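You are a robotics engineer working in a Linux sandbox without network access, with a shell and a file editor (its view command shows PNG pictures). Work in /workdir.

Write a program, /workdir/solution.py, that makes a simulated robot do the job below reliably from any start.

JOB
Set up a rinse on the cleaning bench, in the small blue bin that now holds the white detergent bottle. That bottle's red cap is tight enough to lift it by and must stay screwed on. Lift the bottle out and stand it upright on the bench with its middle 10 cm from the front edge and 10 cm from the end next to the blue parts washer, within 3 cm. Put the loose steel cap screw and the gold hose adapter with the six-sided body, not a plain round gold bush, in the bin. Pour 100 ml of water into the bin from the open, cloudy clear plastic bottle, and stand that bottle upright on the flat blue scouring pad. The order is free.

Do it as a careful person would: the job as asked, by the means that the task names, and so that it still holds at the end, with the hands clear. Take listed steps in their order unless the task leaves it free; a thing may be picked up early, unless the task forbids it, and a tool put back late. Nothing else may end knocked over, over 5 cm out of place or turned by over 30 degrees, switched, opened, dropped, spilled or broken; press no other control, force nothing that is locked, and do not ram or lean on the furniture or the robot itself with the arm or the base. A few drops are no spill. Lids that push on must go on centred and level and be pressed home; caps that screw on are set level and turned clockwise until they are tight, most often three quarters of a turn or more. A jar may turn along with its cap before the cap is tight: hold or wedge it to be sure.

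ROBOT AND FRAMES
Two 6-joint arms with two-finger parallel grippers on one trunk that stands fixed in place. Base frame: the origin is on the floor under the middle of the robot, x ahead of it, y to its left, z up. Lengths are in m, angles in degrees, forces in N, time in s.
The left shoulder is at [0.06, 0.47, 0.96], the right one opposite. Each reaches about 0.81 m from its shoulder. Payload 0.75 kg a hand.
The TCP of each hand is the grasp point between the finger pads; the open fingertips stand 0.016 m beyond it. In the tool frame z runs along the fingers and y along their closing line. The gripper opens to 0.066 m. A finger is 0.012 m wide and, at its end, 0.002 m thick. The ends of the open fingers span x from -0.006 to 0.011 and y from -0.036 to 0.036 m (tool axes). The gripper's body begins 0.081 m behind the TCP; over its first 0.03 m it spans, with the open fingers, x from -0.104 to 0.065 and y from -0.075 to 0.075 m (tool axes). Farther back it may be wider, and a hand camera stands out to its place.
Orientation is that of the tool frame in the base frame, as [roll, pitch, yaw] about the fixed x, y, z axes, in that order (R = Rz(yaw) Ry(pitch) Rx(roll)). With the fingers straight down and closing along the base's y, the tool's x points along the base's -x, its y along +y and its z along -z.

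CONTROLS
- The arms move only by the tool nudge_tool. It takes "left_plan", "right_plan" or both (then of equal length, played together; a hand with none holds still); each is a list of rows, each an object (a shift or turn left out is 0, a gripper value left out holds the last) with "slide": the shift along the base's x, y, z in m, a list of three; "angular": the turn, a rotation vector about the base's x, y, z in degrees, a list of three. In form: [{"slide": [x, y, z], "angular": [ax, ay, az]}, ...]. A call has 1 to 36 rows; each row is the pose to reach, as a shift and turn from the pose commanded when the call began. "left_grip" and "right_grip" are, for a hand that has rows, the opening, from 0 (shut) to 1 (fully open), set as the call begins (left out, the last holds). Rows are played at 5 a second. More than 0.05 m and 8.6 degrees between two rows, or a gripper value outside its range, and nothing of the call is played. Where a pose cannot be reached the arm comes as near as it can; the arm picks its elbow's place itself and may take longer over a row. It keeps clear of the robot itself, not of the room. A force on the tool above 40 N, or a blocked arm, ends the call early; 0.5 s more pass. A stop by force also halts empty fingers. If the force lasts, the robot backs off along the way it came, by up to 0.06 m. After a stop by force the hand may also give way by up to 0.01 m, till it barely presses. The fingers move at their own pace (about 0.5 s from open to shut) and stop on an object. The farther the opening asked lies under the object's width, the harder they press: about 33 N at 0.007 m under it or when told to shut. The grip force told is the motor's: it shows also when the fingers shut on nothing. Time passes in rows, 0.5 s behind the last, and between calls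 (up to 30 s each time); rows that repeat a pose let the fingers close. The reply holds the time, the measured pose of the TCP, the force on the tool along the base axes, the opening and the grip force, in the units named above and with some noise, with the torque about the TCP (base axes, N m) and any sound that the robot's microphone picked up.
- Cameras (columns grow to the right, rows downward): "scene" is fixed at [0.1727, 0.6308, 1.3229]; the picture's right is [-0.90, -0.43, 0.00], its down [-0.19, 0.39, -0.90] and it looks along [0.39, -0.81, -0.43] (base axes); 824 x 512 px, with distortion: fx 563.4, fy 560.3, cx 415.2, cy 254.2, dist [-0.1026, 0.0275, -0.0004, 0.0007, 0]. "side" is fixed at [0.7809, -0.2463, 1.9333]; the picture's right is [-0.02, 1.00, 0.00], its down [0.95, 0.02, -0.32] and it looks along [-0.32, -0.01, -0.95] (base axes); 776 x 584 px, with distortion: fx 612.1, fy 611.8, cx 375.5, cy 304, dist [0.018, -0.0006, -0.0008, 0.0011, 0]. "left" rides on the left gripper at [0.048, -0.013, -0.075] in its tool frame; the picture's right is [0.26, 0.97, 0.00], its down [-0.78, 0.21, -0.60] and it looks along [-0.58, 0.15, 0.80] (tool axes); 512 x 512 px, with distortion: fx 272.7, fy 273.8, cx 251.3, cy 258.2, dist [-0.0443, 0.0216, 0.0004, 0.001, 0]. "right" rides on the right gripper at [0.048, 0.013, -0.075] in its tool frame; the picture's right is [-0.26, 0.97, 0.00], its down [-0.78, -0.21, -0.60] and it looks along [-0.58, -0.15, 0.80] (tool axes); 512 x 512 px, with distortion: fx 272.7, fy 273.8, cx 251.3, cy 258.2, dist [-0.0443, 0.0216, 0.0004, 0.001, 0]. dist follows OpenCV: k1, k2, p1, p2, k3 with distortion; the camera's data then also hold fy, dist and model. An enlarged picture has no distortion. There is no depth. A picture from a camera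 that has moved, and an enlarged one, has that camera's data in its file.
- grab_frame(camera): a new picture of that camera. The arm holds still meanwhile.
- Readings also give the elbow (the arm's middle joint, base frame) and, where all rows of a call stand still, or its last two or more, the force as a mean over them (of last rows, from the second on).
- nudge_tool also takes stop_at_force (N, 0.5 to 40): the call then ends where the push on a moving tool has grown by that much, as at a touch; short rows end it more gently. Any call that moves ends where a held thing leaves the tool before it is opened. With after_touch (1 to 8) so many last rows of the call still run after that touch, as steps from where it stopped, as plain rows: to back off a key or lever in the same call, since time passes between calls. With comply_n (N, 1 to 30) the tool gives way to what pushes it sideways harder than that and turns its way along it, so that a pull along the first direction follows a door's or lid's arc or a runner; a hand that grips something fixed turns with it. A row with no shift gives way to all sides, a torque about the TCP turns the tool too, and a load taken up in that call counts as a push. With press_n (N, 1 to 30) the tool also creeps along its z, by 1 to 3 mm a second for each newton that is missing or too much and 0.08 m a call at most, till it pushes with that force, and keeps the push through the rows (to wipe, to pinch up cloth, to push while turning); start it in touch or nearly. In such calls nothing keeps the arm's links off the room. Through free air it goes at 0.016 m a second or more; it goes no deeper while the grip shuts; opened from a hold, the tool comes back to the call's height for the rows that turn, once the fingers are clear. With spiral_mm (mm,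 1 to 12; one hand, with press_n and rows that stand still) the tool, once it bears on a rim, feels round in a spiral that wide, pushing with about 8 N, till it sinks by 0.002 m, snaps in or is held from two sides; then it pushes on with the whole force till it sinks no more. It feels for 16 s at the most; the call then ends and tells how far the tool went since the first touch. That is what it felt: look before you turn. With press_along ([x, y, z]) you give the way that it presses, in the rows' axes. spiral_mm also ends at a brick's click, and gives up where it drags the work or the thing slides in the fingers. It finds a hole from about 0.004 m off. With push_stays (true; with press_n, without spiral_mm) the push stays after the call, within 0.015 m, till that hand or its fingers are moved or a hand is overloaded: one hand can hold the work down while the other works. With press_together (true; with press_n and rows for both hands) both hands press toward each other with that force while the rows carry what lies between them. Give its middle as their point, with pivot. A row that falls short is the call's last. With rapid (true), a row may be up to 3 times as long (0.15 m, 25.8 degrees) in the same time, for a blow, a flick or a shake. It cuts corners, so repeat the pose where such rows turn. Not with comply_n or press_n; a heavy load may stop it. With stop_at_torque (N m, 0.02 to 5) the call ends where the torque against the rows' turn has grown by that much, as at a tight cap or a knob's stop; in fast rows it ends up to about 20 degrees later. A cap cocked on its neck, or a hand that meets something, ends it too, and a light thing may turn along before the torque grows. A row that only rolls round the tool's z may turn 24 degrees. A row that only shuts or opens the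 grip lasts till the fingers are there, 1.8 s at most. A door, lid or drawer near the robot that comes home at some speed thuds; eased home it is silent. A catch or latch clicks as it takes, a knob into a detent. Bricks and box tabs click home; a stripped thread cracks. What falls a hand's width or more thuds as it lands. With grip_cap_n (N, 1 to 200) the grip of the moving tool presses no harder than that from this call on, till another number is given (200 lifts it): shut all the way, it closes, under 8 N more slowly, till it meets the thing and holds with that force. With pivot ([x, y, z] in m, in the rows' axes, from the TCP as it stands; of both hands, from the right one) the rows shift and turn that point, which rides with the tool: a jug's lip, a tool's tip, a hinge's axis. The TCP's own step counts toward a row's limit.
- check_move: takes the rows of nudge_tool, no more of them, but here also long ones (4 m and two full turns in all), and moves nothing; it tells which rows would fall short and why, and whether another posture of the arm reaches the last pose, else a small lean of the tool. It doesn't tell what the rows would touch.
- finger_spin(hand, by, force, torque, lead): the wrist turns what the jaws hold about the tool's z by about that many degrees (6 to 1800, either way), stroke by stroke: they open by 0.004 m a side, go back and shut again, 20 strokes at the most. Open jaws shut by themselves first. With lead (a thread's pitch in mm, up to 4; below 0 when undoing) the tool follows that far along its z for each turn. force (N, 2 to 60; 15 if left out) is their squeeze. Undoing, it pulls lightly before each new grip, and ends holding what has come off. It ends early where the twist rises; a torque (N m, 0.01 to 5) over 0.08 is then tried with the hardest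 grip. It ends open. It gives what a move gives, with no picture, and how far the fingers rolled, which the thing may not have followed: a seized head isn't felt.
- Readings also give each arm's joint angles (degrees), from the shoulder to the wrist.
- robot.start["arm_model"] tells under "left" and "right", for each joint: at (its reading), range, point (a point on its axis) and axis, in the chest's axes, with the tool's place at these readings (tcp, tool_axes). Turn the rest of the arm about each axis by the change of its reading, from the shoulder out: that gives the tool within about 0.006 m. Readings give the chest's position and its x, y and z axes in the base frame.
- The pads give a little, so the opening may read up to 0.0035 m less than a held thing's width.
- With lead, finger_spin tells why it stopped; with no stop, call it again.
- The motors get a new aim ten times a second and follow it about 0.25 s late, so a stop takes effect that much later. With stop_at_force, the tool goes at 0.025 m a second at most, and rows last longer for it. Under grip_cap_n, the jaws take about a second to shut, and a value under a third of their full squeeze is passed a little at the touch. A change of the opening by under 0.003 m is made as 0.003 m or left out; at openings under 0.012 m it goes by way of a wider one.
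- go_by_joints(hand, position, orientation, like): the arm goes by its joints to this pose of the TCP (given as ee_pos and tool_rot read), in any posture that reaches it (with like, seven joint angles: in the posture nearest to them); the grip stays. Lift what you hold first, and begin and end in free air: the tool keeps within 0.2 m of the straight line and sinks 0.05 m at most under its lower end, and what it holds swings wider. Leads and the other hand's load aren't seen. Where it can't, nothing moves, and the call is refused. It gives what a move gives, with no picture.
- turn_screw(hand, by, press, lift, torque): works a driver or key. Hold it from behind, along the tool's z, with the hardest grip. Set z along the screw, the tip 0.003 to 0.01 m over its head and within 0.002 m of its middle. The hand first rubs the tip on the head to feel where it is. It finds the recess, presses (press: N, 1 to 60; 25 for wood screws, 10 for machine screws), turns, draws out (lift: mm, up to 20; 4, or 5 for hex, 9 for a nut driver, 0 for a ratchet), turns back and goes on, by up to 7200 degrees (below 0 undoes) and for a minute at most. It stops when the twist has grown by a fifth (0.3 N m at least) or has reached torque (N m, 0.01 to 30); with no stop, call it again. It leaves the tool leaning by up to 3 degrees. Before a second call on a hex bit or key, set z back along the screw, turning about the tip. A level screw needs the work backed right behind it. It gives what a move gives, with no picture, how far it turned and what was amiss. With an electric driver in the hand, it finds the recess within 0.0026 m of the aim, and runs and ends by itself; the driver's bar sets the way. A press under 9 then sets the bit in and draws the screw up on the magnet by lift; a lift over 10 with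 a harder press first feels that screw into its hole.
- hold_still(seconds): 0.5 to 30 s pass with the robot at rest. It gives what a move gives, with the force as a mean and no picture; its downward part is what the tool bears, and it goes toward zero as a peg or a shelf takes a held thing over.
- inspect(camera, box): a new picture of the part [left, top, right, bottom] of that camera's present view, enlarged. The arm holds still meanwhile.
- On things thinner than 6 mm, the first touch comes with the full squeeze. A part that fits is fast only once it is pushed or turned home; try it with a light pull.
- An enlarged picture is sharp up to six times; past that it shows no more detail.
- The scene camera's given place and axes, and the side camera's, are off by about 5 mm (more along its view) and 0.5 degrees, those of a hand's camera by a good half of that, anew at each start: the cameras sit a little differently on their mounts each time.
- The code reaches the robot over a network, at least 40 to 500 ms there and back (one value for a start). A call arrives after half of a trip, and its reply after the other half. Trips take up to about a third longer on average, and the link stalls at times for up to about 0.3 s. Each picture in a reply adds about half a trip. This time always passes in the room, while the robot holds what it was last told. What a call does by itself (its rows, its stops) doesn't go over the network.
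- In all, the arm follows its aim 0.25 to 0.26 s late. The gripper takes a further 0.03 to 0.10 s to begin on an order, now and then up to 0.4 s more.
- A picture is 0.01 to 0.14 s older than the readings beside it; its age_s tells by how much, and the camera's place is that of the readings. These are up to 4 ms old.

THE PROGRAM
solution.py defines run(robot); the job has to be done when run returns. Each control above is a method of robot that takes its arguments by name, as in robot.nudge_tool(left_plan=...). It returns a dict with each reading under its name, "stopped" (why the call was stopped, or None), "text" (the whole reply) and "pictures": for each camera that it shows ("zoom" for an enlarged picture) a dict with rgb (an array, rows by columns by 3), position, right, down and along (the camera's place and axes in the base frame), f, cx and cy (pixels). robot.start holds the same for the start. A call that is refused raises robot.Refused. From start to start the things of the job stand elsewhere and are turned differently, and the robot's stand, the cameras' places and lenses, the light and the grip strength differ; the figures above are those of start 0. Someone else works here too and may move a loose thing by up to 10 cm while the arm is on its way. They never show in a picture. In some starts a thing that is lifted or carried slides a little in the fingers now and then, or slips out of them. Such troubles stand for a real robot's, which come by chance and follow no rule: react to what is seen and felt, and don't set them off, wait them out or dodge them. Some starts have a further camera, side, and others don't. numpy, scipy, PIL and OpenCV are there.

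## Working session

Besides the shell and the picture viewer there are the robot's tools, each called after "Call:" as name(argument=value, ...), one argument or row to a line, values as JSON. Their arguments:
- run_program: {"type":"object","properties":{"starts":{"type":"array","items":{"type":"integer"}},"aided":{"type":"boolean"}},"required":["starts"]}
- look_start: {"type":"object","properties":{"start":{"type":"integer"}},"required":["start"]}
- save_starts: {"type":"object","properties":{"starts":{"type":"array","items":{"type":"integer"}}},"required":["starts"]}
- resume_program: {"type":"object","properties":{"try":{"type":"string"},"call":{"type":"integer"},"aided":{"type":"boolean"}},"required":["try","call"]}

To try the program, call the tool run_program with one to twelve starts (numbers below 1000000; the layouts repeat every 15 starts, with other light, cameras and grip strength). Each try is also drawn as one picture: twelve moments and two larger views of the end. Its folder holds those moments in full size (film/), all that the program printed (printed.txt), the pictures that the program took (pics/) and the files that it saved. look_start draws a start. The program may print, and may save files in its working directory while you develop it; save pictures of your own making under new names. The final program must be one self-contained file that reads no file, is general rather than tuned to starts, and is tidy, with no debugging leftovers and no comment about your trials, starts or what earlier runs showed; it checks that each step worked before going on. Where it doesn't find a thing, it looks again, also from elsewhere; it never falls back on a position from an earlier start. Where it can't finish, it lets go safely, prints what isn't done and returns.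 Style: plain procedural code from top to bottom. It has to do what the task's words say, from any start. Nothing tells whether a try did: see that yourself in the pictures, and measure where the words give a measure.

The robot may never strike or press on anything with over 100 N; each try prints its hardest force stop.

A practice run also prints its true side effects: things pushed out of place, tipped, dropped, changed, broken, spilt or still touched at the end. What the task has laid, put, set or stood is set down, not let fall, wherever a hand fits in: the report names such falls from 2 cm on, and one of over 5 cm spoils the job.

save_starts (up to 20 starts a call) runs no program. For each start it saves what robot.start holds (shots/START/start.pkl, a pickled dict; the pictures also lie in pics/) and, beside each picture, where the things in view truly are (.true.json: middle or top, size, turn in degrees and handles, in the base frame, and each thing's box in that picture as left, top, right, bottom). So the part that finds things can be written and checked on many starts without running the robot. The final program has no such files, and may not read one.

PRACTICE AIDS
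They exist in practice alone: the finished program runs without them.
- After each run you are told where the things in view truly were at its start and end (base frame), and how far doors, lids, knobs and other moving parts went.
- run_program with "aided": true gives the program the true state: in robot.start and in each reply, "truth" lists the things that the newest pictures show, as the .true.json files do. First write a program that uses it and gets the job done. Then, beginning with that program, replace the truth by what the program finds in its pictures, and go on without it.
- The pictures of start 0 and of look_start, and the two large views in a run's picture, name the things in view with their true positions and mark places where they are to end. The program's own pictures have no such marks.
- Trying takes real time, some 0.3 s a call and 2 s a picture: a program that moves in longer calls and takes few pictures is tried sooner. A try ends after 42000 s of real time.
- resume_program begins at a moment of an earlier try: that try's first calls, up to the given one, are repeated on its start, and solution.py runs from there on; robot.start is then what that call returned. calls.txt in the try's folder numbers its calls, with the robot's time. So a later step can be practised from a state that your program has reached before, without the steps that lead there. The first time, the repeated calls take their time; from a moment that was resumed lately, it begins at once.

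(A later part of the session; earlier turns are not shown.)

```bash
cd /workdir; cat src/30_vision.py; nproc; ls runs
```

```text
# ------------------------------------------------------------------ pictures

def view_of(picture):
    """A picture with its camera's data, ready for measuring."""
    return dict(rgb=picture["rgb"], log=np.log(picture["rgb"].astype(np.float32) + 12), blurs={},
                position=np.array(picture["position"], float),
                axes=np.c_[picture["right"], picture["down"], picture["along"]],
                focal=np.array([picture["f"], picture.get("fy", picture["f"])]),
                centre=np.array([picture["cx"], picture["cy"]]),
                dist=picture.get("dist", np.zeros(5)),
                size=np.array(picture["rgb"].shape[1::-1]))


def fixed_view(picture):
    """A view from the scene camera; what is black in it counts as hidden by the robot."""
    view = view_of(picture)
    smooth = cv2.blur(view["rgb"], (3, 3)).astype(np.float32)
    high, low = smooth.max(2), smooth.min(2)
    black = (high < 0.42 * np.percentile(high, 80)) & (high - low < 0.3 * high + 6)
    black = cv2.morphologyEx(black.astype(np.uint8), cv2.MORPH_OPEN, np.ones((5, 5), np.uint8))
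    return dict(view, camera="scene", free=FAR * (1 - cv2.dilate(black, np.ones((9, 9), np.uint8)).astype(np.float32)),
                twists=loose(view["position"], view["axes"]), slots=SLOTS["scene"])


def hand_view(picture, hand, tool, joints, angles, opening):
    """A view from a hand's camera, which errs with the arm's joints and with its mount."""
    view = view_of(picture)
    free = np.full(view["rgb"].shape[:2], FAR, np.float32)
    for side in (1, -1):
        root = np.array([[x, side * (opening / 2 + y), z] for x, y, z in itertools.product((-0.02, 0.022), (0.002, 0.042), (-0.036, -0.06))])
        for points in (finger(side, opening, 0.06), root):
            paint(view, free, points @ tool[1].T + tool[0], 0.0, 0.036)
    return dict(view, camera=hand, free=free, angles=np.delete(angles, 2), twists=np.vstack([joints, loose(view["position"], tool[1])]),
                slots=np.r_[SLOTS[hand + " arm"], SLOTS[hand + " camera"]])


def paint(view, image, points, value, margin):
    """Fill the convex outline of the points, grown by the margin (radians)."""
    hull = cv2.convexHull(np.clip(project(view, points), -9000, 9000).astype(np.int32))
    cv2.fillConvexPoly(image, hull, value)
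    cv2.polylines(image, [hull], True, value, int(2 * margin * view["focal"][0]) + 1)


def distance(view, thing):
    return float(np.linalg.norm((thing["foot"] - view["position"])[:2]))


def furnished(view, things):
    """The view, knowing how far each pixel is free of these things."""
    free = np.full_like(view["free"], FAR)
    for thing in sorted(things, key=lambda thing: -distance(view, thing)):
        for hull in hulls(view, thing):
            if ((hull - view["position"]) @ view["axes"][:, 2] > 0).any():
                paint(view, free, hull, FAR / 2 if thing["kind"] == "pad" else distance(view, thing), 0.008)
    return dict(view, free=np.minimum(free, view["free"]))


def project(view, points):
    local = (points - view["position"]) @ view["axes"]
    xy = np.clip(local[..., :2] / np.maximum(local[..., 2:], 1e-3), -3, 3)
    x, y = xy[..., 0], xy[..., 1]
    k1, k2, p1, p2 = view["dist"][:4]
    r = x * x + y * y
    scale = 1 + k1 * r + k2 * r * r
    bent = np.stack([x * scale + 2 * p1 * x * y + p2 * (r + 2 * x * x),
                     y * scale + p1 * (r + 2 * y * y) + 2 * p2 * x * y], -1)
    return view["centre"] + view["focal"] * bent


def sample(image, pixels):
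    flat = pixels.astype(np.float32).reshape(-1, pixels.shape[-2], 2)
    values = cv2.remap(image, flat, None, cv2.INTER_LINEAR, borderMode=cv2.BORDER_REPLICATE)
    return values.reshape(pixels.shape[:-1] + image.shape[2:])


def blurred(view, sigma):
    if sigma not in view["blurs"]:
        view["blurs"][sigma] = cv2.GaussianBlur(view["log"], (0, 0), sigma)
    return view["blurs"][sigma]


def visible(view, thing, pixels):
    """At which pixels nothing hides the thing; whatever is flat needs the bare bench."""
    need = {"screw": FAR - 1, "bench": FAR - 1, "pad": FAR / 4}.get(thing["kind"], distance(view, thing) + 0.02)
    return (sample(view["free"], pixels) > need) & (pixels > 3).all(-1) & (pixels < view["size"] - 4).all(-1)


def placed(thing, points):
    return points @ thing["axes"].T + thing["foot"]


def hulls(view, thing):
    """For each solid of a thing, the corners of its silhouette, in space."""
    result = []
    for points, _ in SHAPES[thing["kind"]]["solids"]:
        points = placed(thing, points)
        rays = unit(points - view["position"])
        ahead = unit(rays.mean(0))
        right = unit(np.cross([0.3, 0.5, 0.8], ahead))
        flat = rays @ np.c_[right, np.cross(ahead, right)] / np.maximum(rays @ ahead, 0.02)[:, None]
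        result.append(points[cv2.convexHull((1000 * flat).astype(np.float32), returnPoints=False)[:, 0]])
    return result


def within(view, hull, points, margin):
    """Which points appear inside a silhouette that is grown by the margin (pixels)."""
    rays = hull - view["position"]
    outward = unit(np.cross(np.roll(rays, -1, 0), rays))
    return (unit(points - view["position"]) @ outward.T).max(-1) < margin / view["focal"][0]


def contours(view, thing):
    """The lines in space at which a thing may show an edge, with their tints."""
    if thing["kind"] == "bench":
        eye = (view["position"] - thing["foot"]) @ thing["axes"]
        run = np.linspace(0.01, 0.5, 25)[:, None]
        return [(placed(thing, run * [0, -1, 0] - UP * SLAB * (eye[0] < 0)), None),
                (placed(thing, run * [1, 0, 0] - UP * SLAB * (eye[1] > 0)), PALE)]
    shape = SHAPES[thing["kind"]]
    loops = [(hull, tint) for hull, (_, tint) in zip(hulls(view, thing), shape["solids"])]
    loops += [(placed(thing, points), None) for points in shape["rings"]]
    return [(np.vstack([points, points[:1]]), tint) for points, tint in loops]


def outline(view, thing, piece):
    """The edges that a thing shows, cut into short pieces: five points each, their normals, and the tints."""
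    lines = contours(view, thing)
    own = [points[:-1] for points, _ in lines[:len(SHAPES[thing["kind"]]["solids"])]]
    pieces = []
    for index, (points, tint) in enumerate(lines):
        pixels = 700 * points if thing["kind"] == "bench" else np.clip(project(view, points), -view["size"], 2 * view["size"])
        run = np.r_[0, np.cumsum(np.linalg.norm(np.diff(pixels, axis=0), axis=1) + 1e-6)]
        count = int(np.clip(run[-1] / piece, 6, 160))
        at = (np.arange(count * 5) + 0.5) * run[-1] / (count * 5)
        side = np.searchsorted(run, at) - 1
        along = points[side + 1] - points[side]
        spots = points[side] + ((at - run[side]) / (run[side + 1] - run[side]))[:, None] * along
        tangent = unit(project(view, spots + 1e-4 * unit(along)) - project(view, spots))
        normals = np.c_[tangent[:, 1], -tangent[:, 0]].reshape(count, 5, 2)
        spots = spots.reshape(count, 5, 3)
        keep = np.ones(count, bool)
        if thing["kind"] == "fingers":
            keep &= (spots[:, 2] - thing["foot"]) @ thing["axes"][:, 2] > -0.005
        for other, hull in enumerate(own):
            if index < len(own) and other != index and (tint is None or lines[other][1] is not None):
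                keep &= ~within(view, hull, spots[:, 2], 0.3)
        pieces.append((spots[keep], normals[keep], np.tile(tint or (0.0, 0.0, 0.0), (keep.sum(), 1))))
    return [np.concatenate(part) for part in zip(*pieces)]


def strength(step, tints):
    """How clearly colour steps across an outline (inside less outside) mark an edge; 1 is just visible."""
    tinted = np.maximum((step * tints).sum(-1), 0) / 0.06
    plain = np.sqrt((step * step).sum(-1)) / 0.02
    return np.where(tints.any(-1), tinted, plain)


def span(view, thing):
    """The side, in pixels, of a square as large as the thing appears."""
    pixels = project(view, np.vstack([points for points, _ in contours(view, thing)]))
    pixels = np.clip(pixels, -view["size"], 2 * view["size"]).astype(np.float32)
    return np.sqrt(cv2.contourArea(cv2.convexHull(pixels))) + 1


def blur_for(view, thing):
    return float(2 ** np.clip(np.round(np.log2(span(view, thing) / 40)), 0, 1 if thing["kind"] == "bench" else 3))


def rate(view, thing, shifts, sigma):
    """The evidence for the thing, shifted by each of the shifts: up to 1, and 0 where it is hidden."""
    points, normals, tints = outline(view, thing, np.clip(span(view, thing) / 7, 3.0, 25.0))
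    pixels, normals = project(view, points[:, 2] + shifts[:, None]), normals[:, 2]
    seen = visible(view, thing, pixels)
    if thing["kind"] == "screw":
        return np.where(seen, shadow_line(view, thing, pixels, normals), 0).mean(1)
    image, normal, tangent = blurred(view, sigma), normals * sigma, normals[:, ::-1] * [-sigma, sigma]
    across = strength(sample(image, pixels - normal) - sample(image, pixels + normal), tints)
    along = sample(image, pixels - tangent) - sample(image, pixels + tangent)
    along = np.maximum(strength(along, tints), strength(-along, tints))
    weight = np.where((tints == RED).all(1), 3.0, 1.0)
    return np.where(seen, across ** 2 / (across ** 2 + 6 * along ** 2 + 1.5) - 0.25, 0) @ weight / weight.sum() / 0.75


def shadow_line(view, thing, pixels, normals):
    """Steel is as grey as the bench: it shows by a dark line round it, with even grey on both sides."""
    millimetre = view["focal"][0] / np.linalg.norm(thing["foot"] - view["position"]) / 1000
    image = blurred(view, float(2 ** np.clip(np.round(np.log2(1.2 * millimetre)), 0, 3)))
    inside, line, outside = [sample(image, pixels + normals * millimetre * offset) for offset in (-5, 0.5, 12)]
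    depth = np.minimum(inside.mean(-1), outside.mean(-1)) - line.mean(-1)
    grey = np.median(outside, 1, keepdims=True)
    tinge = inside - grey - (inside - grey).mean(-1, keepdims=True)
    return np.clip(depth / (0.04 + np.abs(outside - grey).mean(-1) + 0.5 * np.abs(tinge).sum(-1)), -0.5, 1)


def nearest_edges(view, pixels, normals, tints, reach):
    """For each piece of an outline, how far outward its edge lies and how clear that edge is."""
    offsets = np.arange(-reach - 2, reach + 3)
    values = sample(blurred(view, 0.8 if reach < 8 else 1.6), pixels[:, :, None] + offsets[:, None] * normals[:, :, None]).mean(1)
    profile = strength(values[:, :-2] - values[:, 2:], tints[:, None])
    before, peak, after = profile[:, :-2], profile[:, 1:-1], profile[:, 2:]
    offsets = offsets[2:-2]
    clear = peak ** 2 / (peak ** 2 + 0.6) * ((peak >= before) & (peak > after))
    best = (clear * np.sqrt(peak) * np.exp(-(offsets / reach) ** 2)).argmax(1)[:, None]
    before, peak, after, clear = [np.take_along_axis(a, best, 1)[:, 0] for a in (before, peak, after, clear)]
    return offsets[best[:, 0]] + np.clip(0.5 * (before - after) / (before - 2 * peak + after - 1e-9), -0.5, 0.5), clear


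# ------------------------------------------------------------------ the map
#
# The map is one Kalman filter over the errors of both arms' joints, the cameras' mounts and the
# poses of the things, six numbers each. A twist is a point, an axis to turn about and a slide.

DOUBTS = {"left arm": np.radians([1.0, 1.0, 1.2, 2.5, 2.0, 3.0]), "right arm": np.radians([1.0, 1.0, 1.2, 2.5, 2.0, 3.0]),
          "left camera": np.r_[[0.002] * 3, np.radians([0.3] * 3)], "right camera": np.r_[[0.002] * 3, np.radians([0.3] * 3)],
          "scene": np.r_[0.005, 0.005, 0.01, np.radians([0.5] * 3)]}
SLOTS = {name: np.arange(6) + 6 * index for index, name in enumerate(list(DOUBTS) + list(SHAPES))}


def empty_map():
    doubts = np.concatenate(list(DOUBTS.values()) + [np.zeros(6 * len(SHAPES))])
    return dict(errors=np.zeros(len(doubts)), spread=np.diag(doubts ** 2), things={}, angles={})


def suppose(world, kind, foot, axes, doubt, lever=np.zeros(3)):
    """The map with a thing put into it afresh.

    The doubt is sideways and upward (m), tilt and turn (degrees); it holds at the lever's end from the foot.
    """
    spread, slots = world["spread"].copy(), SLOTS[kind]
    root = np.diag(np.r_[doubt[0], doubt[0], doubt[1], np.radians([doubt[2], doubt[2], doubt[3]])])
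    root[:3, 3:] = np.cross(lever, root[3:, 3:]).T
    spread[slots] = spread[:, slots] = 0
    spread[np.ix_(slots, slots)] = root @ root.T
    thing = dict(kind=kind, foot=np.array(foot, float), axes=axes, support=0.0, seen=0.0)
    return dict(world, spread=spread, things={**world["things"], kind: thing})


def hitched(world, kind, twists, slots):
    """The map in which a thing errs along with the joints that carry it."""
    link = np.eye(len(world["errors"]))
    link[np.ix_(SLOTS[kind], slots)] = np.c_[np.cross(twists[:, 1], world["things"][kind]["foot"] - twists[:, 0]), twists[:, 1]].T
    return dict(world, spread=link @ world["spread"] @ link.T)


def forget(world, kind):
    return dict(world, things={name: thing for name, thing in world["things"].items() if name != kind})


def others(world, kind):
    return [thing for name, thing in world["things"].items() if name != kind and kind != "fingers"]


def loose(point, axes):
    """The twists of a body that may slide along these axes and turn about them."""
    return np.array([[point, 0 * axis, axis] for axis in axes.T] + [[point, axis, 0 * axis] for axis in axes.T])


def twisted(point, axes, twists, amounts):
    for (centre, axis, slide), amount in zip(twists[::-1], amounts[::-1]):
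        swing = turn(axis * amount)
        point, axes = centre + swing @ (point - centre) + slide * amount, swing @ axes
    return point, axes


def corrected(world, view):
    position, axes = twisted(view["position"], view["axes"], view["twists"], world["errors"][view["slots"]])
    return dict(view, position=position, axes=axes)


def motion(view, thing, points):
    """How points of a thing move against the camera with each number of the map."""
    result = np.zeros((len(points), 3, 6 * len(SLOTS)))
    for sign, slots, twists in ((-1, view["slots"], view["twists"]), (1, SLOTS[thing["kind"]], loose(thing["foot"], np.eye(3)))):
        result[:, :, slots] = sign * (np.cross(twists[:, 1], points[:, None] - twists[:, 0]) + twists[:, 2]).transpose(0, 2, 1)
    return result


def advanced(world, change):
    things = {kind: dict(thing, foot=thing["foot"] + change[SLOTS[kind][:3]], axes=turn(change[SLOTS[kind][3:]]) @ thing["axes"])
              for kind, thing in world["things"].items()}
    return dict(world, errors=world["errors"] + change, things=things)


def fit(world, view, kinds, reach, start=None):
    """The map after pulling these things onto the edges that lie within reach (pixels) in the view.

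    start is a first guess of the change. A thing's "seen" becomes the share of its outline that is in
    the open, its "support" the number of pieces that lie on an edge, and the map's "merit" rates the fit.
    """
    values, vectors = np.linalg.eigh(world["spread"])
    root = (vectors * np.sqrt(np.maximum(values, 0)))[:, values > 1e-12]
    state = np.zeros(root.shape[1]) if start is None else np.linalg.lstsq(root, start, rcond=None)[0]
    reaches = [reach] + [r for r in (24, 12, 6) if r < reach] + [4, 3, 3]
    for stage, reach in enumerate(reaches, 1):
        result = advanced(world, root @ state)
        now = corrected(result, view)
        if stage in (1, len(reaches) - 2):
            scenes = {kind: furnished(now, others(result, kind)) for kind in kinds}
        rows, misses, weights = [np.zeros((0, len(state)))], [np.zeros(0)], [np.zeros(0)]
        for kind in kinds:
            thing = result["things"][kind]
            thing.update(seen=0.0, support=0.0)
            points, normals, tints = outline(now, thing, np.clip(span(now, thing) / 12, 4, 14))
            pixels = project(now, points)
            seen = visible(scenes[kind], thing, pixels).all(1)
            if seen.sum() < 4:
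                continue
            points, normals, tints, pixels = points[seen], normals[seen], tints[seen], pixels[seen]
            miss, clear = nearest_edges(now, pixels, normals, tints, int(reach))
            thing.update(seen=seen.mean(), support=float(np.sum(clear * np.exp(-(miss / 1.6) ** 2))))
            slope = np.stack([((project(now, points[:, 2] + 1e-4 * axis) - pixels[:, 2]) * normals[:, 2]).sum(1) / 1e-4
                              for axis in np.eye(3)], 1)
            rows.append(np.einsum("na,nas->ns", slope, motion(now, thing, points[:, 2])) @ root)
            misses.append(miss)
            weights.append(clear)
        rows, misses, weights = np.vstack(rows), np.concatenate(misses), np.concatenate(weights)
        step = np.zeros(len(state))
        for scale in np.maximum(reach / np.array([1, 2, 3, 4, 4]), 1.2):
            weight = weights / (1 + ((rows @ step - misses) / scale) ** 2) ** 2 / max(1.0, reach / 4) ** 2
            firmness = rows.T @ (rows * weight[:, None]) + np.eye(len(state))
            step = np.linalg.solve(firmness, rows.T @ (weight * misses) - state)
        if stage == len(reaches):
            merit = sum(result["things"][kind]["support"] for kind in kinds) - state @ state / 2
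            return dict(result, spread=root @ np.linalg.solve(firmness, root.T), merit=merit)
        state = state + step


def next_view(world, view):
    """The map as it holds for a new picture: a joint's error changes as it turns, and no thing is known quite exactly."""
    play, camera = np.zeros(len(world["errors"])), view["camera"]
    if "angles" in view:
        turned = np.abs(view["angles"] - world["angles"].get(camera, view["angles"]))
        play[SLOTS[camera + " arm"]] = np.radians(0.1 + 0.009 * turned)
        world = dict(world, angles={**world["angles"], camera: view["angles"]})
    for kind in world["things"]:
        play[SLOTS[kind][:2]] = 0.0003
    return dict(world, spread=world["spread"] + np.diag(play ** 2))
2
002_start0
005_start0
006_start3
007_start1
007_start11
007_start18
007_start41
007_start7
008_start3
009_start3
010_start3
011_start3
012_start3
013_start3
014_start3
015_start3
016_start0
017_start0
018_start0
019_start0
019_start3
020_start1
020_start3
020_start4
020_start7
021_start0
021_start12
022_start100
022_start101
022_start102
022_start103
023_start100
024_start100
```

```bash
cd /workdir; for r in runs/02*; do echo "$r $(stat -c '%w | %y' $r/dev.txt 2>/dev/null | cut -c1-90) calls $(wc -l < $r/calls.txt)  $(tail -1 $r/calls.txt | cut -c1-80)"; done; ls -la --time-style=full-iso runs/022_start101 | head -20; cat dev/simk.py | head -120
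```

```text
runs/020_start1 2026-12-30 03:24:56.853857392 +0000 | 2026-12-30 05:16:04.790101099 +0000 calls 254  254 600.6 s nudge_tool
runs/020_start3 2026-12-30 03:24:57.069857399 +0000 | 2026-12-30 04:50:20.542044658 +0000 calls 234  234 485.5 s nudge_tool
runs/020_start4 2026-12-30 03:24:57.537857417 +0000 | 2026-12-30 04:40:03.318022099 +0000 calls 234  234 608.5 s nudge_tool
runs/020_start7 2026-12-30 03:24:56.221857368 +0000 | 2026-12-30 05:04:57.010076692 +0000 calls 230  230 531.7 s nudge_tool
runs/021_start0 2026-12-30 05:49:58.066175414 +0000 | 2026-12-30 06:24:46.454251743 +0000 calls 148  148 336.8 s nudge_tool
runs/021_start12 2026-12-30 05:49:58.066175414 +0000 | 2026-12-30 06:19:19.298239785 +0000 calls 138  138 330.1 s nudge_tool
runs/022_start100 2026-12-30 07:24:30.562382739 +0000 | 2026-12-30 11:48:41.674962084 +0000 calls 522  522 1117.7 s nudge_tool
runs/022_start101 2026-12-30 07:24:30.534382738 +0000 | 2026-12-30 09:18:45.314633275 +0000 calls 230  230 520.6 s nudge_tool
runs/022_start102 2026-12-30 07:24:28.254382655 +0000 | 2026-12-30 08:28:08.686522288 +0000 calls 277  277 677.8 s nudge_tool
runs/022_start103 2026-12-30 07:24:29.982382718 +0000 | 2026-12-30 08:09:29.090481368 +0000 calls 230  230 534.7 s nudge_tool
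runs/023_start100  calls 381  381 892.7 s grab_frame
runs/024_start100  calls 377  377 888.0 s hold_still
total 31420
drwxr-xr-x  4 agent agent     4096 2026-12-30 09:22:21.190641165 +0000 .
drwxr-xr-x 35 agent agent     4096 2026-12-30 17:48:23.511750883 +0000 ..
-rw-r--r--  1 agent agent 30693840 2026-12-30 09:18:45.382633277 +0000 calls.pkl
-rw-r--r--  1 agent agent     5134 1970-01-01 00:00:00.000000000 +0000 calls.txt
-rw-r--r--  1 agent agent    32973 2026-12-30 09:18:45.314633275 +0000 dev.txt
drwxr-xr-x  2 agent agent     4096 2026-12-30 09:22:21.166641164 +0000 film
-rw-r--r--  1 agent agent  1320905 1970-01-01 00:00:00.000000000 +0000 film.png
drwxr-xr-x  2 agent agent     4096 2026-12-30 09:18:00.282546113 +0000 pics
-rw-r--r--  1 agent agent       84 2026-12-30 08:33:39.774534389 +0000 printed.txt
-rw-r--r--  1 agent agent    85682 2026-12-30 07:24:29.645079809 +0000 solution.py
# kinematic dry run of the planner on the true layouts: simk.py start [start...] [v] [jK]
exec(open('/workdir/dev/common.py').read())
VERB='v' in sys.argv
WID={'detergent':0.0372,'water bottle':0.0555,'adapter':0.02,'screw':0.011}
class Refused(Exception): pass
class Fake:
    Refused=Refused
    def __init__(s,start): s.start=start; s.r={k:v for k,v in start.items() if k!='pictures'}; s.log=[]; s.n=0; s.job=None; s.rows=0
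    def nudge_tool(s,**kw):
        h='left' if 'left_plan' in kw else 'right'; job=s.job; p,R=rtool(s.r,h); rows=kw[h+'_plan']; s.n+=1; s.rows+=len(rows)
        P=np.array([p+r['slide'] for r in rows]); A=np.array([turn(np.radians(r['angular']))@R for r in rows])
        PP=np.vstack([p[None],P]); AA=np.vstack([R[None],A])
        assert np.linalg.norm(np.diff(PP,axis=0),axis=1).max()<0.05 and Rotation.from_matrix(AA[1:]@AA[:-1].transpose(0,2,1)).magnitude().max()<np.radians(8.6) and len(rows)<=36
        if job and job['map']['things']:
            ign=[k for k,t in job['map']['things'].items() if k in GRIPS and np.linalg.norm(PP-t['foot']-UP*GRIPS[k]['height'],axis=1).min()<0.05]
            m,rad=arm_balls(job,h,P,A,job['opening'][h]); g=(gaps(m,obstacles(job,h,ign))-rad).min()
            q=postures(h,P,A)[2]; st=[f.name for f in __import__('traceback').extract_stack() if f.filename=='sol']
            s.log.append((g,stretch(h,P,A).max(),np.abs(np.diff(postures(h,PP,AA)[2],axis=0)).max(),h,job['held'].get(h,{}).get('kind'),'>'.join(st[2:-1]),P[-1].round(2)))
        s.r=dict(s.r,stopped=None,clock=s.r['clock']+0.2*len(rows)+0.8)
        s.r[h+'_ee_pos']=P[-1]; s.r[h+'_tool_rot']=Rotation.from_matrix(A[-1]).as_euler('xyz',degrees=True)
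        s.r[h+'_joint angles']=postures(h,P[-1:],A[-1:])[2][0]*np.resize([1 if h=='right' else -1,1],7)
        if h+'_grip' in kw: s.r[h+'_width']=kw[h+'_grip']*OPEN or WID[s.kind]
        return s.r
    def hold_still(s,seconds): return s.r
def look(job,camera): return list(job['map']['things'])
def survey(job):
    for k,t in TRUTH.items():
        if k not in job['stowed'] and k not in job['map']['things']: job['map']=suppose(job['map'],k,t['foot'],t['axes'],[0.002,0.001,0.1,1])
    job['robot'].job=job; job['surveys']+=1; job['vol']=190
def review(job): pass
def foreign_area(*a): return 500
def gauge(job):
    if not job['watching']:
        poses=outlooks(job,'left',place(job,'water bottle')['foot']+0.03*UP,'water bottle'); require(poses,'no outlook'); travel(job,'left',poses[0]); job['watching']=True
    job['vol']-=50; return job['vol']+50
_take=take
def take(job,hand,kind,grasp):
    job['robot'].kind=kind; NOTES.append('%s:%s%s p%.0f r%.0f'%(hand[0],kind[:3],'-UNDER' if kind in BOTTLES and grasp[0][2,0]<0 else '',np.degrees(np.arcsin(-grasp[0][2,2]*0.99999)),1000*grasp[1])); return _take(job,hand,kind,grasp)
_ss=shared_spot
def shared_spot(*a):
    r=_ss(*a); NOTES.append('spot(%.0f,%.0f)'%(100*r[0],100*r[1])); return r
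_req=require
def require(c,t):
    if not c: NOTES.append('TROUBLE '+t)
    _req(c,t)
_route=route
def route(job,hand,start,goal,ignore=()):
    r=_route(job,hand,start,goal,ignore)
    if VERB and r[1]<0.005: print_('   route',hand,'%.3f'%r[1],why(job,hand,[start]+r[0],ignore),'\n      start',why(job,hand,[start],ignore),'\n      goal ',why(job,hand,[goal],ignore))
    return r
_bs=best_stance
def best_stance(job,hand,foot):
    r=_bs(job,hand,foot)
    if VERB and r[1]<0.005 and sys._getframe(1).f_code.co_name=='set_down': print_('   stance',hand,'%.3f'%r[1],why(job,hand,[shifted(r[0],0.05*UP),r[0],backed(r[0],0.09)]))
    return r
_bd=best_drop
def best_drop(job,hand):
    r=_bd(job,hand); NOTES.append('drop p%.0f t%.0f r%.0f'%(np.degrees(np.arcsin(-r[0][1][2,2]*0.99999)),tilt(r[0][1]@job['held'][hand]['axes']),1000*r[1])) if 'drop' not in NOTES[-1] else 0
    if VERB and r[1]<0.005: print_('   drop',why(job,hand,[backed(r[0],0.1),r[0]]))
    return r
_bp=best_pour
def best_pour(job):
    w=_bp(job); NOTES.append('pour %s r%.0f'%(w,1000*rate_paths(job,'right',[[pouring(job,w,a) for a in range(0,99,14)]])[0][0])) if 'pour' not in NOTES[-1] else 0
    return w
def why(job,hand,path,ignore=()):
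    points,axes=trace(hand,path,0.02,8) if len(path)>1 else (path[0][0][None],path[0][1][None])
    middles, radii = arm_balls(job, hand, points, axes, job["opening"][hand])
    g=gaps(middles, obstacles(job, hand, ignore)) - radii
    _, wrists, joints = postures(hand, points, axes)
    k=np.unravel_index(g.argmin(),g.shape)
    return 'gap %.3f (pose %d/%d ball %d) q6 %.0f..%.0f q5 %.0f..%.0f q7 %.0f..%.0f reach %.3f'%(g.min(),k[0],len(g),k[1],joints[:,5].min(),joints[:,5].max(),joints[:,4].min(),joints[:,4].max(),joints[:,6].min(),joints[:,6].max(),stretch(hand,points,axes).max())
def jiggle(T,seed):
    rng=np.random.default_rng(seed); k=rng.choice(['adapter','screw','water bottle','pad','bin'])
    for _ in range(200):
        d=level(rng.uniform(0,360))*rng.uniform(0.04,0.1); t=dict(T[k],foot=T[k]['foot']+d); loc=t['foot']-T['bench']['foot']
        B=[b for o in T.values() if o['kind']!=k and not(k=='bin' and o['kind']=='detergent') for b in blocks(o)]+[block([-0.075,-0.05,0],[0.075,0.05,0.02],o['foot'],o['axes']) for o in T.values() if o['kind'] in('bin','pad') and o['kind']!=k]
        pts=placed(t,np.vstack([p for p,_ in SHAPES[k]['solids']])); pts[:,2]=BENCH+0.01; l=pts-T['bench']['foot']
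        if gaps(pts,B).min()>0.01 and l[:,0].min()>0.005 and l[:,1].max()<-0.005 and l[:,0].max()<(0.46 if k=='pad' else 0.35) and np.linalg.norm(pts[:,:2]-T['bench']['foot'][:2]-[0.1,-0.1],axis=1).min()>0.045:
            T[k]=t
            if k=='bin': T['detergent']=dict(T['detergent'],foot=T['detergent']['foot']+d)
            return '%s->(%.0f,%.0f)'%(k,*(t['foot'][:2]*100))
J=[int(a[1:]) for a in sys.argv[1:] if a[0]=='j']
for i in [int(a) for a in sys.argv[1:] if a.isdigit()]:
    s,TRUTH=shot(i); NOTES=[jiggle(TRUTH,100*J[0]+i) or ''] if J else []; R=Fake(s); t0=time.time()
    out=[]; print_=print; print=lambda *a: out.append(a[0]); run(R); print=print_
    L=R.log; g=min(L,key=lambda e:e[0]); st=max(L,key=lambda e:e[1]); dq=max(L,key=lambda e:e[2])
    print(i,' '.join(NOTES),[o for o in out if 'poured' not in o] or '','| calls',R.n,'t %.0f cpu %.0f'%(R.r['clock'],time.time()-t0))
    print('    gap %.0f %s %s | stretch %.3f %s %s | dq %.0f %s'%(1000*g[0],g[3][0],g[5][-40:],st[1],st[3][0],st[5][-40:],dq[2],dq[5][-30:]),flush=True)
    if 'vv' in sys.argv:
        for e in L: print('      %.0f %.3f %.0f'%(1000*e[0],e[1],e[2]),*e[3:])
```

```bash
cd /workdir; cat dev/log.sh dev/seg.sh; cat dev/common.py | head -60; ls runs/024_start100; cat runs/024_start100/printed.txt | cut -c1-900 | head -40
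```

```text
#!/bin/bash
# log.sh run : the main events of a try
cd /workdir; for d in runs/$1*; do echo "== $d"; grep -E "TROUBLE|TRUE MOVE|LOST|gauge|pour_once|best_pour|shared_spot|foreign|stopped in|heard|Error|settle False" $d/dev.txt | sed -e 's/ \[[0-9.]*s\]$//' -e 's/(the readings.*measured one//' | cut -c1-${W:-190}; done
#!/bin/bash
# seg.sh run from to
awk -v a=$2 -v b=$3 '$1+0>=a && $1+0<=b' /workdir/runs/$1*/dev.txt | grep -v " true " | sed -e 's/stops so far.*//' -e 's/ \[[0-9.]*s\]$//' -e 's/(the readings.*//' -e 's/  */ /g' | cut -c1-${W:-190}
import os
os.environ['OMP_NUM_THREADS']=os.environ['OPENBLAS_NUM_THREADS']='1'
import glob,pickle,json,sys,time
src=''.join(open(f).read() for f in sorted(glob.glob('/workdir/src/[0-9]*.py')))
exec(compile(src,'sol','exec'))
np.set_printoptions(precision=4,suppress=True,linewidth=170)
NAMES={'detergent':'detergent bottle','water bottle':'catch bottle','bin':'parts bin','pad':'scouring pad','adapter':'hose adapter','screw':'kit screw'}
def truth_things(lst):
    T={t['name']:t for t in lst}; out={}
    for k,n in NAMES.items():
        if n in T: out[k]=dict(kind=k,foot=np.r_[T[n]['centre'][:2],T[n]['foot_top_z'][0]],axes=yawed(T[n]['yaw']+(90 if k=='bin' else 0)))
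    if 'cleaning bench top' in T:
        t=T['cleaning bench top']['top']; out['bench']=dict(kind='bench',foot=np.array([t[0]-0.17,t[1]+0.2,BENCH]),axes=np.eye(3))
    return out
def shot(i):
    s=pickle.load(open(f'/workdir/shots/{i}/start.pkl','rb')); lst=[]
    for f in glob.glob(f'/workdir/shots/{i}/pics/*.true.json'): lst+=json.load(open(f))['things']
    return s,truth_things(lst)
def loadrun(run):
    D=pickle.load(open(f'/workdir/runs/{run}/log.pkl','rb')); L=D['log']
    lst=list(D['start'].get('truth',[]))
    for e in L: lst+=e['truth'] or []
    return D['start'],L,truth_things(lst),{t['name']:t for t in lst}
def rtool(r,h): return np.array(r[h+'_ee_pos']),Rotation.from_euler('xyz',r[h+'_tool_rot'],degrees=True).as_matrix()
def mkview(start,cam,pic,r):
    if cam=='scene': return fixed_view(pic)
    return hand_view(pic,cam,rtool(r,cam),joint_twists(start['arm_model'][cam],r[cam+'_joint angles']),r[cam+'_joint angles'],r[cam+'_width'])
def rv(R): return Rotation.from_matrix(R).as_rotvec(degrees=True)
def draw(view,things,im=None,col=(255,0,255),sc=1,others=()):
    if im is None: im=cv2.resize(view['rgb'],None,fx=sc,fy=sc,interpolation=cv2.INTER_CUBIC)
    for t in things:
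        p,n,_=outline(view,t,7/sc)
        if not len(p): continue
        px=project(view,p[:,2]); ok=visible(furnished(view,[o for o in things if o is not t]),t,px[None])[0] if 'free' in view and t['kind']!='fingers' else np.ones(len(px),bool)
        for a in (px[ok]+.5)*sc-.5:
            if abs(a).max()<4000: cv2.circle(im,(int(a[0]*16),int(a[1]*16)),14,col,-1,cv2.LINE_AA,4)
    return im
def sheet(ims,cols,H,path='/workdir/dev/m1.png'):
    ims=[cv2.resize(i,(max(1,int(i.shape[1]*H/i.shape[0])),H),interpolation=cv2.INTER_AREA) for i in ims]
    rows=[np.hstack(ims[k:k+cols]) for k in range(0,len(ims),cols)]; W=max(r.shape[1] for r in rows)
    cv2.imwrite(path,np.vstack([np.pad(r,((0,0),(0,W-r.shape[1]),(0,0))) for r in rows])[:,:,::-1])
def dyaw(a,b):
    p=SHAPES[a['kind']]['period']
    return 0 if not p else (heading(a['axes'])-heading(b['axes'])+p/2)%p-p/2
RUNS=['006_start3','007_start18','007_start1','007_start7','007_start11','007_start41']
def loadcalls(run):
    """views of a logged run: {call: (view, readings)}"""
    D=pickle.load(open(glob.glob(f'/workdir/runs/{run}*')[0]+'/calls.pkl','rb'))
    un=lambda p: dict(p,rgb=cv2.imdecode(p['rgb'][1],1))
    start=dict(D['start'],pictures={k:un(p) for k,p in D['start']['pictures'].items()}); r=start; V={}
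    for n,(name,kw,rep) in enumerate(D['calls'],1):
        if name in('grab_frame','inspect'): V[n]=(kw['camera'],list(rep['pictures'].values())[0],r,rep.get('truth'))
        else: r=rep
    def get(n):
        cam,pic,r,t=V[n]; return mkview(start,cam,un(pic),r),r,t
    return D,start,V,get
calls.txt
film
film.png
pics
printed.txt
solution.py
start 881.9 [0.349, 0.092, 0.891] [0.82, 0.962] 0.066 0.2 [0.3428, 0.0885, 0.9651] None
shut 883.9 [0.349, 0.092, 0.891] [0.82, 0.962] 0.0561 8.0 [0.3429, 0.0884, 0.9654] None
lift 886.5 [0.341, 0.092, 0.891] [0.82, 0.962] 0.0367 0.0 [0.3434, 0.0858, 1.0112] stopped in row 6 (left hand): the held thing left the tool; the commanded pose is now the measured one
rest 888.0 [0.341, 0.092, 0.891] [0.82, 0.962] 0.0128 0.1 [0.3438, 0.0856, 1.0117] None
```

```bash
cd /workdir; grep -n -E "TROUBLE|STEP ENDS|LOST|gauge|pour_once|MISSED" runs/022_start100/dev.txt | cut -c1-190 | head -90
```

```text
31:17 track scene det(502,-72,4|-0|t0) ada(312,19,-0|20|t0) bin(502,-71,0|0|t0) pad(561,209,-1|163|t0) wat(485,62,1|-0|t0) sup [24, 18, 22, 48, 49] strain 4 MISSED ['bench', 'screw'] [2.4s]
56:32 TROUBLE the left arm was stopped on its way
60:33 TROUBLE the left arm was stopped on its way
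81:52 track left det(378,51,-0|-44|t0) ada(311,18,-0|20|t0) ben(289,304,-1|0|t0) wat(484,62,1|-0|t0) scr(350,-41,-0|-63|t0) sup [49, 18, 11, 16, 7] strain 8 MISSED ['bin'] [3.5s]
85:53 attempt STEP ENDS the left arm was stopped on its way [106.3s]
95:58 track left det(378,51,0|-45|t0) ada(312,17,-0|20|t0) ben(289,304,-1|0|t0) wat(484,61,1|-0|t0) sup [48, 17, 16, 25] strain 1 MISSED ['bin'] [0.2s]
99:60 track left det(377,51,1|-44|t0) ada(312,17,-0|20|t0) ben(289,304,-2|0|t0) wat(484,62,1|-0|t0) sup [48, 14, 14, 17] strain 3 MISSED ['bin'] [0.2s]
103:62 track left det(377,51,1|-44|t0) ada(312,17,-0|20|t0) ben(289,304,-2|0|t0) wat(484,62,1|-0|t0) sup [47, 8, 7, 5] strain 3 MISSED ['bin'] [0.5s]
128:83 attempt STEP ENDS None [31.4s]
153:100 track right  sup [] strain 0 MISSED ['bin', 'water bottle'] [6.2s]
155:100 lose LOST bin [0.0s]
156:100 TROUBLE the bin is not to be found
179:119 attempt STEP ENDS the bin is not to be found [51.6s]
206:140 track right det(395,201,-0|-61|t0) pad(561,209,-1|163|t0) scr(350,-42,-3|-94|t0) bin(489,-71,-0|1|t0) sup [29, 6, 34, 19] strain -8 MISSED ['water bottle'] [0.6s]
219:150 track right bin(489,-71,-0|1|t0) sup [42] strain 1 MISSED ['water bottle'] [1.6s]
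223:152 track right bin(489,-71,-0|1|t0) sup [46] strain 1 MISSED ['water bottle'] [6.5s]
233:160 lose LOST screw [0.0s]
236:161 attempt STEP ENDS None [36.4s]
252:172 track right det(395,199,-0|-61|t0) ada(314,19,-0|20|t0) pad(562,209,-0|163|t0) ben(289,302,-2|0|t0) bin(488,-72,-0|1|t0) sup [23, 40, 26, 8, 9] strain 1 MISSED ['water bottle'] [0.5s
260:177 TROUBLE the right hand has lost its load
261:177 lose LOST adapter [0.0s]
266:180 attempt STEP ENDS the right hand has lost its load [5.2s]
282:195 track scene det(395,200,-0|-61|t0) pad(561,207,-0|163|t0) wat(485,61,1|-0|t0) bin(488,-72,0|1|t0) ada(310,10,0|18|t0) sup [41, 47, 49, 9, 18] strain 3 MISSED ['bench'] [0.3s]
295:203 track right det(395,200,-0|-61|t0) pad(561,208,-0|163|t0) ben(289,303,-2|0|t0) bin(487,-72,-0|1|t0) ada(311,10,0|18|t0) sup [24, 29, 9, 9, 38] strain 1 MISSED ['water bottle'] [0.5s]
304:210 track right det(395,200,-0|-61|t0) pad(561,208,-0|163|t0) ben(289,303,-2|0|t0) bin(487,-72,-0|1|t0) ada(301,-11,59|17|t3) sup [15, 13, 8, 10, 24] strain 1 MISSED ['water bottle'] [5.
312:214 track right bin(488,-71,-0|1|t0) ada(439,-77,119|-17|t9) sup [36, 24] strain 1 MISSED ['water bottle'] [4.8s]
322:222 lose LOST adapter [0.0s]
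325:223 attempt STEP ENDS None [33.0s]
361:245 gauge 172.4 ml [1.5s]
368:251 pour_once from 172.4 want 40.0 bias 0.00 -> tilt 84.77 for 7.2 s [1.9s]
374:256 gauge 128.8 ml [0.5s]
377:259 track right wat(483,86,97|-10|t62) bin(489,-71,0|1|t0) sup [44, 15] strain 6 MISSED ['detergent'] [0.9s]
382:262 pour_once from 128.8 want 39.5 bias 0.16 -> tilt 87.72 for 10.7 s [2.2s]
388:267 gauge 98.9 ml [0.5s]
395:273 pour_once from 98.9 want 18.6 bias -0.63 -> tilt 89.18 for 9.3 s [1.4s]
401:278 gauge 78.0 ml [0.4s]
408:284 pour_once from 78.0 want 5.6 bias -0.49 -> tilt 89.04 for 12.7 s [1.2s]
414:289 gauge 78.9 ml [0.5s]
421:295 pour_once from 78.9 want 6.5 bias -1.22 -> tilt 89.33 for 12.7 s [1.2s]
427:300 gauge 78.0 ml [0.5s]
434:306 pour_once from 78.0 want 5.6 bias -1.65 -> tilt 90.00 for 12.7 s [1.0s]
440:311 gauge 77.1 ml [0.4s]
447:317 pour_once from 77.1 want 4.7 bias -2.24 -> tilt 90.29 for 12.7 s [1.0s]
453:322 gauge 69.0 ml [0.4s]
454:322 attempt STEP ENDS None [34.6s]
486:346 track left det(393,202,0|-62|t0) pad(560,211,-0|163|t0) bin(488,-70,0|2|t0) sup [25, 11, 21] strain 1 MISSED ['water bottle'] [0.1s]
487:346 lose LOST water bottle [0.0s]
488:346 TROUBLE the water bottle is not to be found
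491:347 attempt STEP ENDS the water bottle is not to be found [19.8s]
508:362 track scene det(394,203,0|-61|t0) pad(560,210,-0|163|t0) bin(488,-70,-0|2|t0) wat(349,96,1|-0|t0) sup [41, 47, 27, 27] strain 1 MISSED ['bench'] [0.1s]
530:376 TROUBLE the left hand has lost its load
531:376 lose LOST water bottle [0.0s]
535:378 attempt STEP ENDS the left hand has lost its load [8.4s]
545:392 track right pad(560,211,-0|163|t0) ben(289,304,-2|1|t0) bin(488,-70,-0|2|t0) sup [27, 5, 35] strain 1 MISSED ['detergent'] [0.2s]
552:393 track scene det(394,202,0|-61|t0) pad(560,210,-0|163|t0) bin(488,-70,-0|2|t0) sup [41, 47, 27] strain 1 MISSED ['bench'] [0.1s]
569:408 track scene det(395,202,0|-62|t0) pad(561,209,-0|163|t0) bin(488,-71,-0|2|t0) sup [41, 46, 27] strain 1 MISSED ['bench', 'water bottle'] [0.1s]
576:412 track left pad(560,209,-0|163|t0) bin(488,-71,-0|2|t0) sup [33, 6] strain 3 MISSED ['water bottle'] [1.5s]
577:412 lose LOST water bottle [0.0s]
578:412 TROUBLE the water bottle is not to be found
582:414 attempt STEP ENDS the water bottle is not to be found [12.6s]
597:428 attempt STEP ENDS None [1.9s]
614:443 track scene det(395,202,0|-61|t0) pad(560,209,-0|163|t0) bin(488,-71,-0|2|t0) sup [41, 46, 27] strain 1 MISSED ['bench'] [0.1s]
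624:457 track right pad(560,210,-0|163|t0) ben(289,304,-2|1|t0) bin(488,-71,-0|2|t0) sup [25, 5, 35] strain 1 MISSED ['detergent'] [0.2s]
631:458 track scene det(395,202,0|-62|t0) pad(560,209,-0|163|t0) bin(488,-71,-0|2|t0) sup [42, 46, 27] strain 0 MISSED ['bench'] [0.1s]
648:473 track scene det(395,202,0|-62|t0) pad(561,209,-0|163|t0) bin(488,-71,0|2|t0) sup [42, 46, 27] strain 1 MISSED ['bench', 'water bottle'] [0.1s]
655:477 track left pad(560,209,-0|163|t0) bin(488,-71,0|2|t0) sup [33, 6] strain 2 MISSED ['water bottle'] [1.6s]
656:477 lose LOST water bottle [0.0s]
657:477 TROUBLE the water bottle is not to be found
661:479 attempt STEP ENDS the water bottle is not to be found [15.6s]
678:494 track scene det(395,202,0|-62|t0) pad(560,209,-0|163|t0) bin(488,-71,-0|1|t0) sup [42, 46, 27] strain 1 MISSED ['bench', 'water bottle'] [0.1s]
682:494 TROUBLE the left hand has no way to take the water bottle
683:494 attempt STEP ENDS the left hand has no way to take the water bottle [5.9s]
687:494 TROUBLE the left hand has no way to take the water bottle
688:494 attempt STEP ENDS the left hand has no way to take the water bottle [0.7s]
700:508 track right pad(561,209,-0|163|t0) ben(288,303,-2|1|t0) bin(488,-71,-0|1|t0) sup [36, 5, 27] strain 1 MISSED ['water bottle'] [0.3s]
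701:508 track right pad(560,210,-0|163|t0) ben(288,303,-2|1|t0) bin(488,-71,-0|1|t0) wat(714,38,0|0|t0) sup [27, 5, 34, 41] strain 1 MISSED ['detergent'] [0.3s]
703:508 track right pad(560,210,-0|163|t0) bin(488,-71,-0|1|t0) sup [8, 32] strain 0 MISSED ['water bottle'] [0.1s]
704:508 attempt STEP ENDS None [1.8s]
708:508 TROUBLE the left hand has no way to take the water bottle
709:508 attempt STEP ENDS the left hand has no way to take the water bottle [0.7s]
713:508 TROUBLE the left hand has no way to take the water bottle
714:508 attempt STEP ENDS the left hand has no way to take the water bottle [0.7s]
718:508 TROUBLE the left hand has no way to take the water bottle
719:508 attempt STEP ENDS the left hand has no way to take the water bottle [0.8s]
732:522 track right pad(560,210,-0|163|t0) ben(288,303,-2|0|t0) bin(488,-71,-0|1|t0) wat(714,38,0|0|t0) sup [27, 5, 34, 40] strain 1 MISSED ['detergent'] [0.3s]
734:522 track right pad(561,210,-0|163|t0) bin(488,-71,-0|1|t0) sup [9, 32] strain 1 MISSED ['water bottle'] [0.1s]
735:522 attempt STEP ENDS None [1.7s]
```

```bash
cd /workdir; W=230 dev/seg.sh 022_start100 18 53 | grep -v "^[0-9]* settle"; cat runs/024_start100/solution.py | tail -30
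```

```text
18 l nudge 34 t65 [ 0.4162 -0.0094 1.0667] q [ 59 15 97 -101 18 -74] F [-10. 12. 1.] w 0.066 0.0 
19 l nudge 3 {'left_grip': 1.0} t66 [ 0.4164 -0.0097 1.0668] q [ 59 15 97 -101 18 -74] F [-8. 10. 1.] w 0.066 0.1 
20 track left det(502,-72,4|-0|t0) ada(311,19,-0|20|t0) bin(502,-71,0|0|t0) wat(485,62,1|-0|t0) scr(350,-41,-0|-63|t0) sup [27, 9, 25, 7, 11] strain -2
21 l nudge 4 t69 [ 0.4493 -0.0384 1.0516] q [ 57 23 88 -110 16 -67] F [-9. 11. 2.] w 0.066 0.0 
22 track left det(502,-72,4|-0|t0) bin(502,-71,0|0|t0) wat(485,62,1|-0|t0) scr(350,-40,-0|-63|t0) sup [25, 23, 10, 6] strain 2
23 l nudge 3 t70 [ 0.4715 -0.0581 1.0359] q [ 56 30 81 -111 15 -67] F [-12. 14. 2.] w 0.066 0.1 
24 track left det(502,-72,4|-0|t0) bin(502,-72,0|0|t0) wat(485,62,1|-0|t0) sup [23, 24, 9] strain 1
25 l nudge 3 t72 [ 0.4977 -0.0813 1.0166] q [ 55 38 71 -104 13 -74] F [-12. 14. 4.] w 0.066 0.0 
26 track left det(501,-71,4|-0|t0) bin(502,-71,0|0|t0) wat(485,62,1|-0|t0) sup [19, 18, 6] strain 3
27 l nudge 1 t73 [ 0.4988 -0.082 1.0174] q [ 55 38 70 -103 13 -74] F [-12. 12. 6.] w 0.066 0.0 
28 l nudge 3 {'left_grip': 0.0} t75 [ 0.4996 -0.0816 1.0178] q [ 55 38 70 -102 13 -75] F [-9. 12. 4.] w 0.0363 26.9 
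29 l nudge 10 t78 [ 0.5035 -0.0874 1.0528] q [ 55 38 61 -52 17 -127] F [ 1. -0. -13.] w 0.0363 27.1 
30 l nudge 8 t80 [ 0.5052 -0.0899 1.1086] q [ 55 38 51 -34 24 -146] F [ -5. 7. -14.] w 0.0363 26.9 
31 track left det(506,-66,94|-42|t5) bin(502,-71,0|0|t0) sup [11, 17] strain 2
31 route left room 0.010 via [[0.37, -0.02, 1.15], [0.39, 0.21, 1.06]]
32 l nudge 25 t87 [ 0.499 -0.0874 1.0897] q [ 56 36 55 -37 23 -142] F [-12. 20. -9.] w 0.0363 26.8 stopped in row 4 (left hand): the force on the tool passed its limit at 40 N 
32 TROUBLE the left arm was stopped on its way
32 shared_spot [0.377 0.063 0.818]
32 route left room 0.013 via [[0.36, -0.01, 1.17], [0.38, 0.06, 1.06]]
33 l nudge 22 t91 [ 0.4893 -0.0844 1.054 ] q [ 56 36 60 -40 23 -138] F [-12. 21. -7.] w 0.0361 27.0 stopped in row 5 (left hand): the force on the tool passed its limit at 40 N 
33 TROUBLE the left arm was stopped on its way
33 shared_spot [0.377 0.063 0.818]
33 route left room -0.011 via [[0.43, -0.07, 1.14], [0.38, 0.06, 1.06]]
34 l nudge 23 t98 [0.38 0.0483 1.0624] q [ 58 3 115 -130 17 -44] F [ 9. -17. -5.] w 0.0363 26.3 
35 track left det(376,64,48|-43|t2) ada(311,19,-0|20|t0) sup [15, 21] strain -7
36 track left det(376,65,48|-43|t2) ada(311,19,-0|20|t0) sup [13, 22] strain -4
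37 l nudge 3 t104 [0.3762 0.0557 1.0552] q [ 58 3 119 -142 22 -30] F [ 5. -7. -0.] w 0.0363 26.8 
38 track left det(372,63,42|-43|t1) ada(311,19,-0|20|t0) sup [15, 23] strain -7
39 l nudge 2 t109 [0.3782 0.0548 1.0462] q [ 58 4 119 -145 25 -28] F [2. 0. 3.] w 0.0363 26.7 
40 track left det(373,60,34|-43|t2) ada(311,19,-0|20|t0) sup [14, 25] strain -7
41 l nudge 2 t113 [0.3786 0.0533 1.0347] q [ 58 6 120 -146 26 -28] F [2. 0. 2.] w 0.0363 26.9 
42 track left det(374,47,22|-43|t5) ada(311,19,-0|20|t0) wat(485,62,1|-0|t0) sup [20, 25, 11] strain 6
43 l nudge 5 t121 [0.3783 0.0532 1.0237] q [ 58 7 120 -148 28 -26] F [ 2. -2. 3.] w 0.0363 26.8 
44 track left det(374,49,11|-43|t4) ada(311,19,-0|20|t0) wat(485,62,1|-0|t0) sup [20, 23, 19] strain 0
45 l nudge 3 t129 [0.3779 0.0534 1.0173] q [ 58 8 121 -149 29 -24] F [ 2. -1. 4.] w 0.0361 27.1 
46 l nudge 2 t130 [0.3783 0.0527 1.0172] q [ 58 8 121 -150 30 -24] F [ 3. -1. 6.] w 0.0361 26.1 
47 l nudge 2 t131 [0.3783 0.0522 1.0171] q [ 58 8 121 -151 31 -23] F [ 2. -2. 9.] w 0.0361 26.5 
48 l nudge 2 t132 [0.3783 0.0521 1.017 ] q [ 58 9 121 -152 32 -22] F [ 2. -4. 11.] w 0.0361 27.1 
49 l nudge 3 {'left_grip': 1.0} t135 [0.378 0.052 1.017] q [ 58 9 122 -152 32 -22] F [ 2. -2. 1.] w 0.066 0.1 
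50 l nudge 4 t136 [0.3773 0.0538 1.0146] q [ 58 8 121 -147 28 -27] F [ -1. 2. -10.] w 0.066 0.0 
51 l nudge 5 t138 [0.3293 0.0964 1.0663] q [ 62 -8 129 -132 25 -42] F [ 8. -12. -2.] w 0.066 0.0 
52 track left det(378,51,-0|-44|t0) ada(311,18,-0|20|t0) ben(289,304,-1|0|t0) wat(484,62,1|-0|t0) scr(350,-41,-0|-63|t0) sup [49, 18, 11, 16, 7] strain 8 MISSED ['bin']
52 search bin views 1 score 0.38 bin(487,-70,0|2|t0)
52 route left room 0.052 via [[0.32, 0.12, 1.13], [0.3, 0.14, 1.17], [0.25, 0.14, 1.17], [0.23, 0.18, 1.16], [0.19, 0.2, 1.15], [0.13, 0.21, 1.17]]
53 l nudge 34 t151 [0.1303 0.2024 1.1417] q [ 76 -24 100 -1 89 -1] F [ -2. 0. -10.] w 0.066 0.1 
53 attempt STEP ENDS the left arm was stopped on its way
53 best_grasp left detergent at [0.38 0.05 0.82] room 0.057 z [ 0.27 -0.87 -0.42] x [ 0.13 -0.4 0.91]
53 best_grasp right detergent at [0.38 0.05 0.82] room -0.000 z [ 0.35 0.9 -0.26] x [0.09 0.24 0.97]
53 best_grasp left detergent at [0.38 0.05 0.82] room 0.057 z [ 0.27 -0.87 -0.42] x [ 0.13 -0.4 0.91]
53 route left room 0.064 via [[0.15, 0.17, 1.11], [0.22, 0.14, 1.1], [0.35, 0.14, 1.09]]
import pickle, numpy as np
def show(tag, r):
    for t in r.get('truth') or []:
        if t['name'] == 'catch bottle': print(tag, r.get('clock'), t['centre'], t.get('foot_top_z'), r.get('left_width'), r.get('left_finger_force'), r.get('left_ee_pos'), r.get('stopped'))
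def run(robot):
    C = pickle.load(open('/workdir/runs/022_start100/calls.pkl', 'rb'))['calls']
    show('start', robot.start)
    show('shut', robot.nudge_tool(**C[374][1], grip_cap_n=10))
    show('lift', robot.nudge_tool(**C[375][1]))
    show('rest', robot.hold_still(seconds=1))
```

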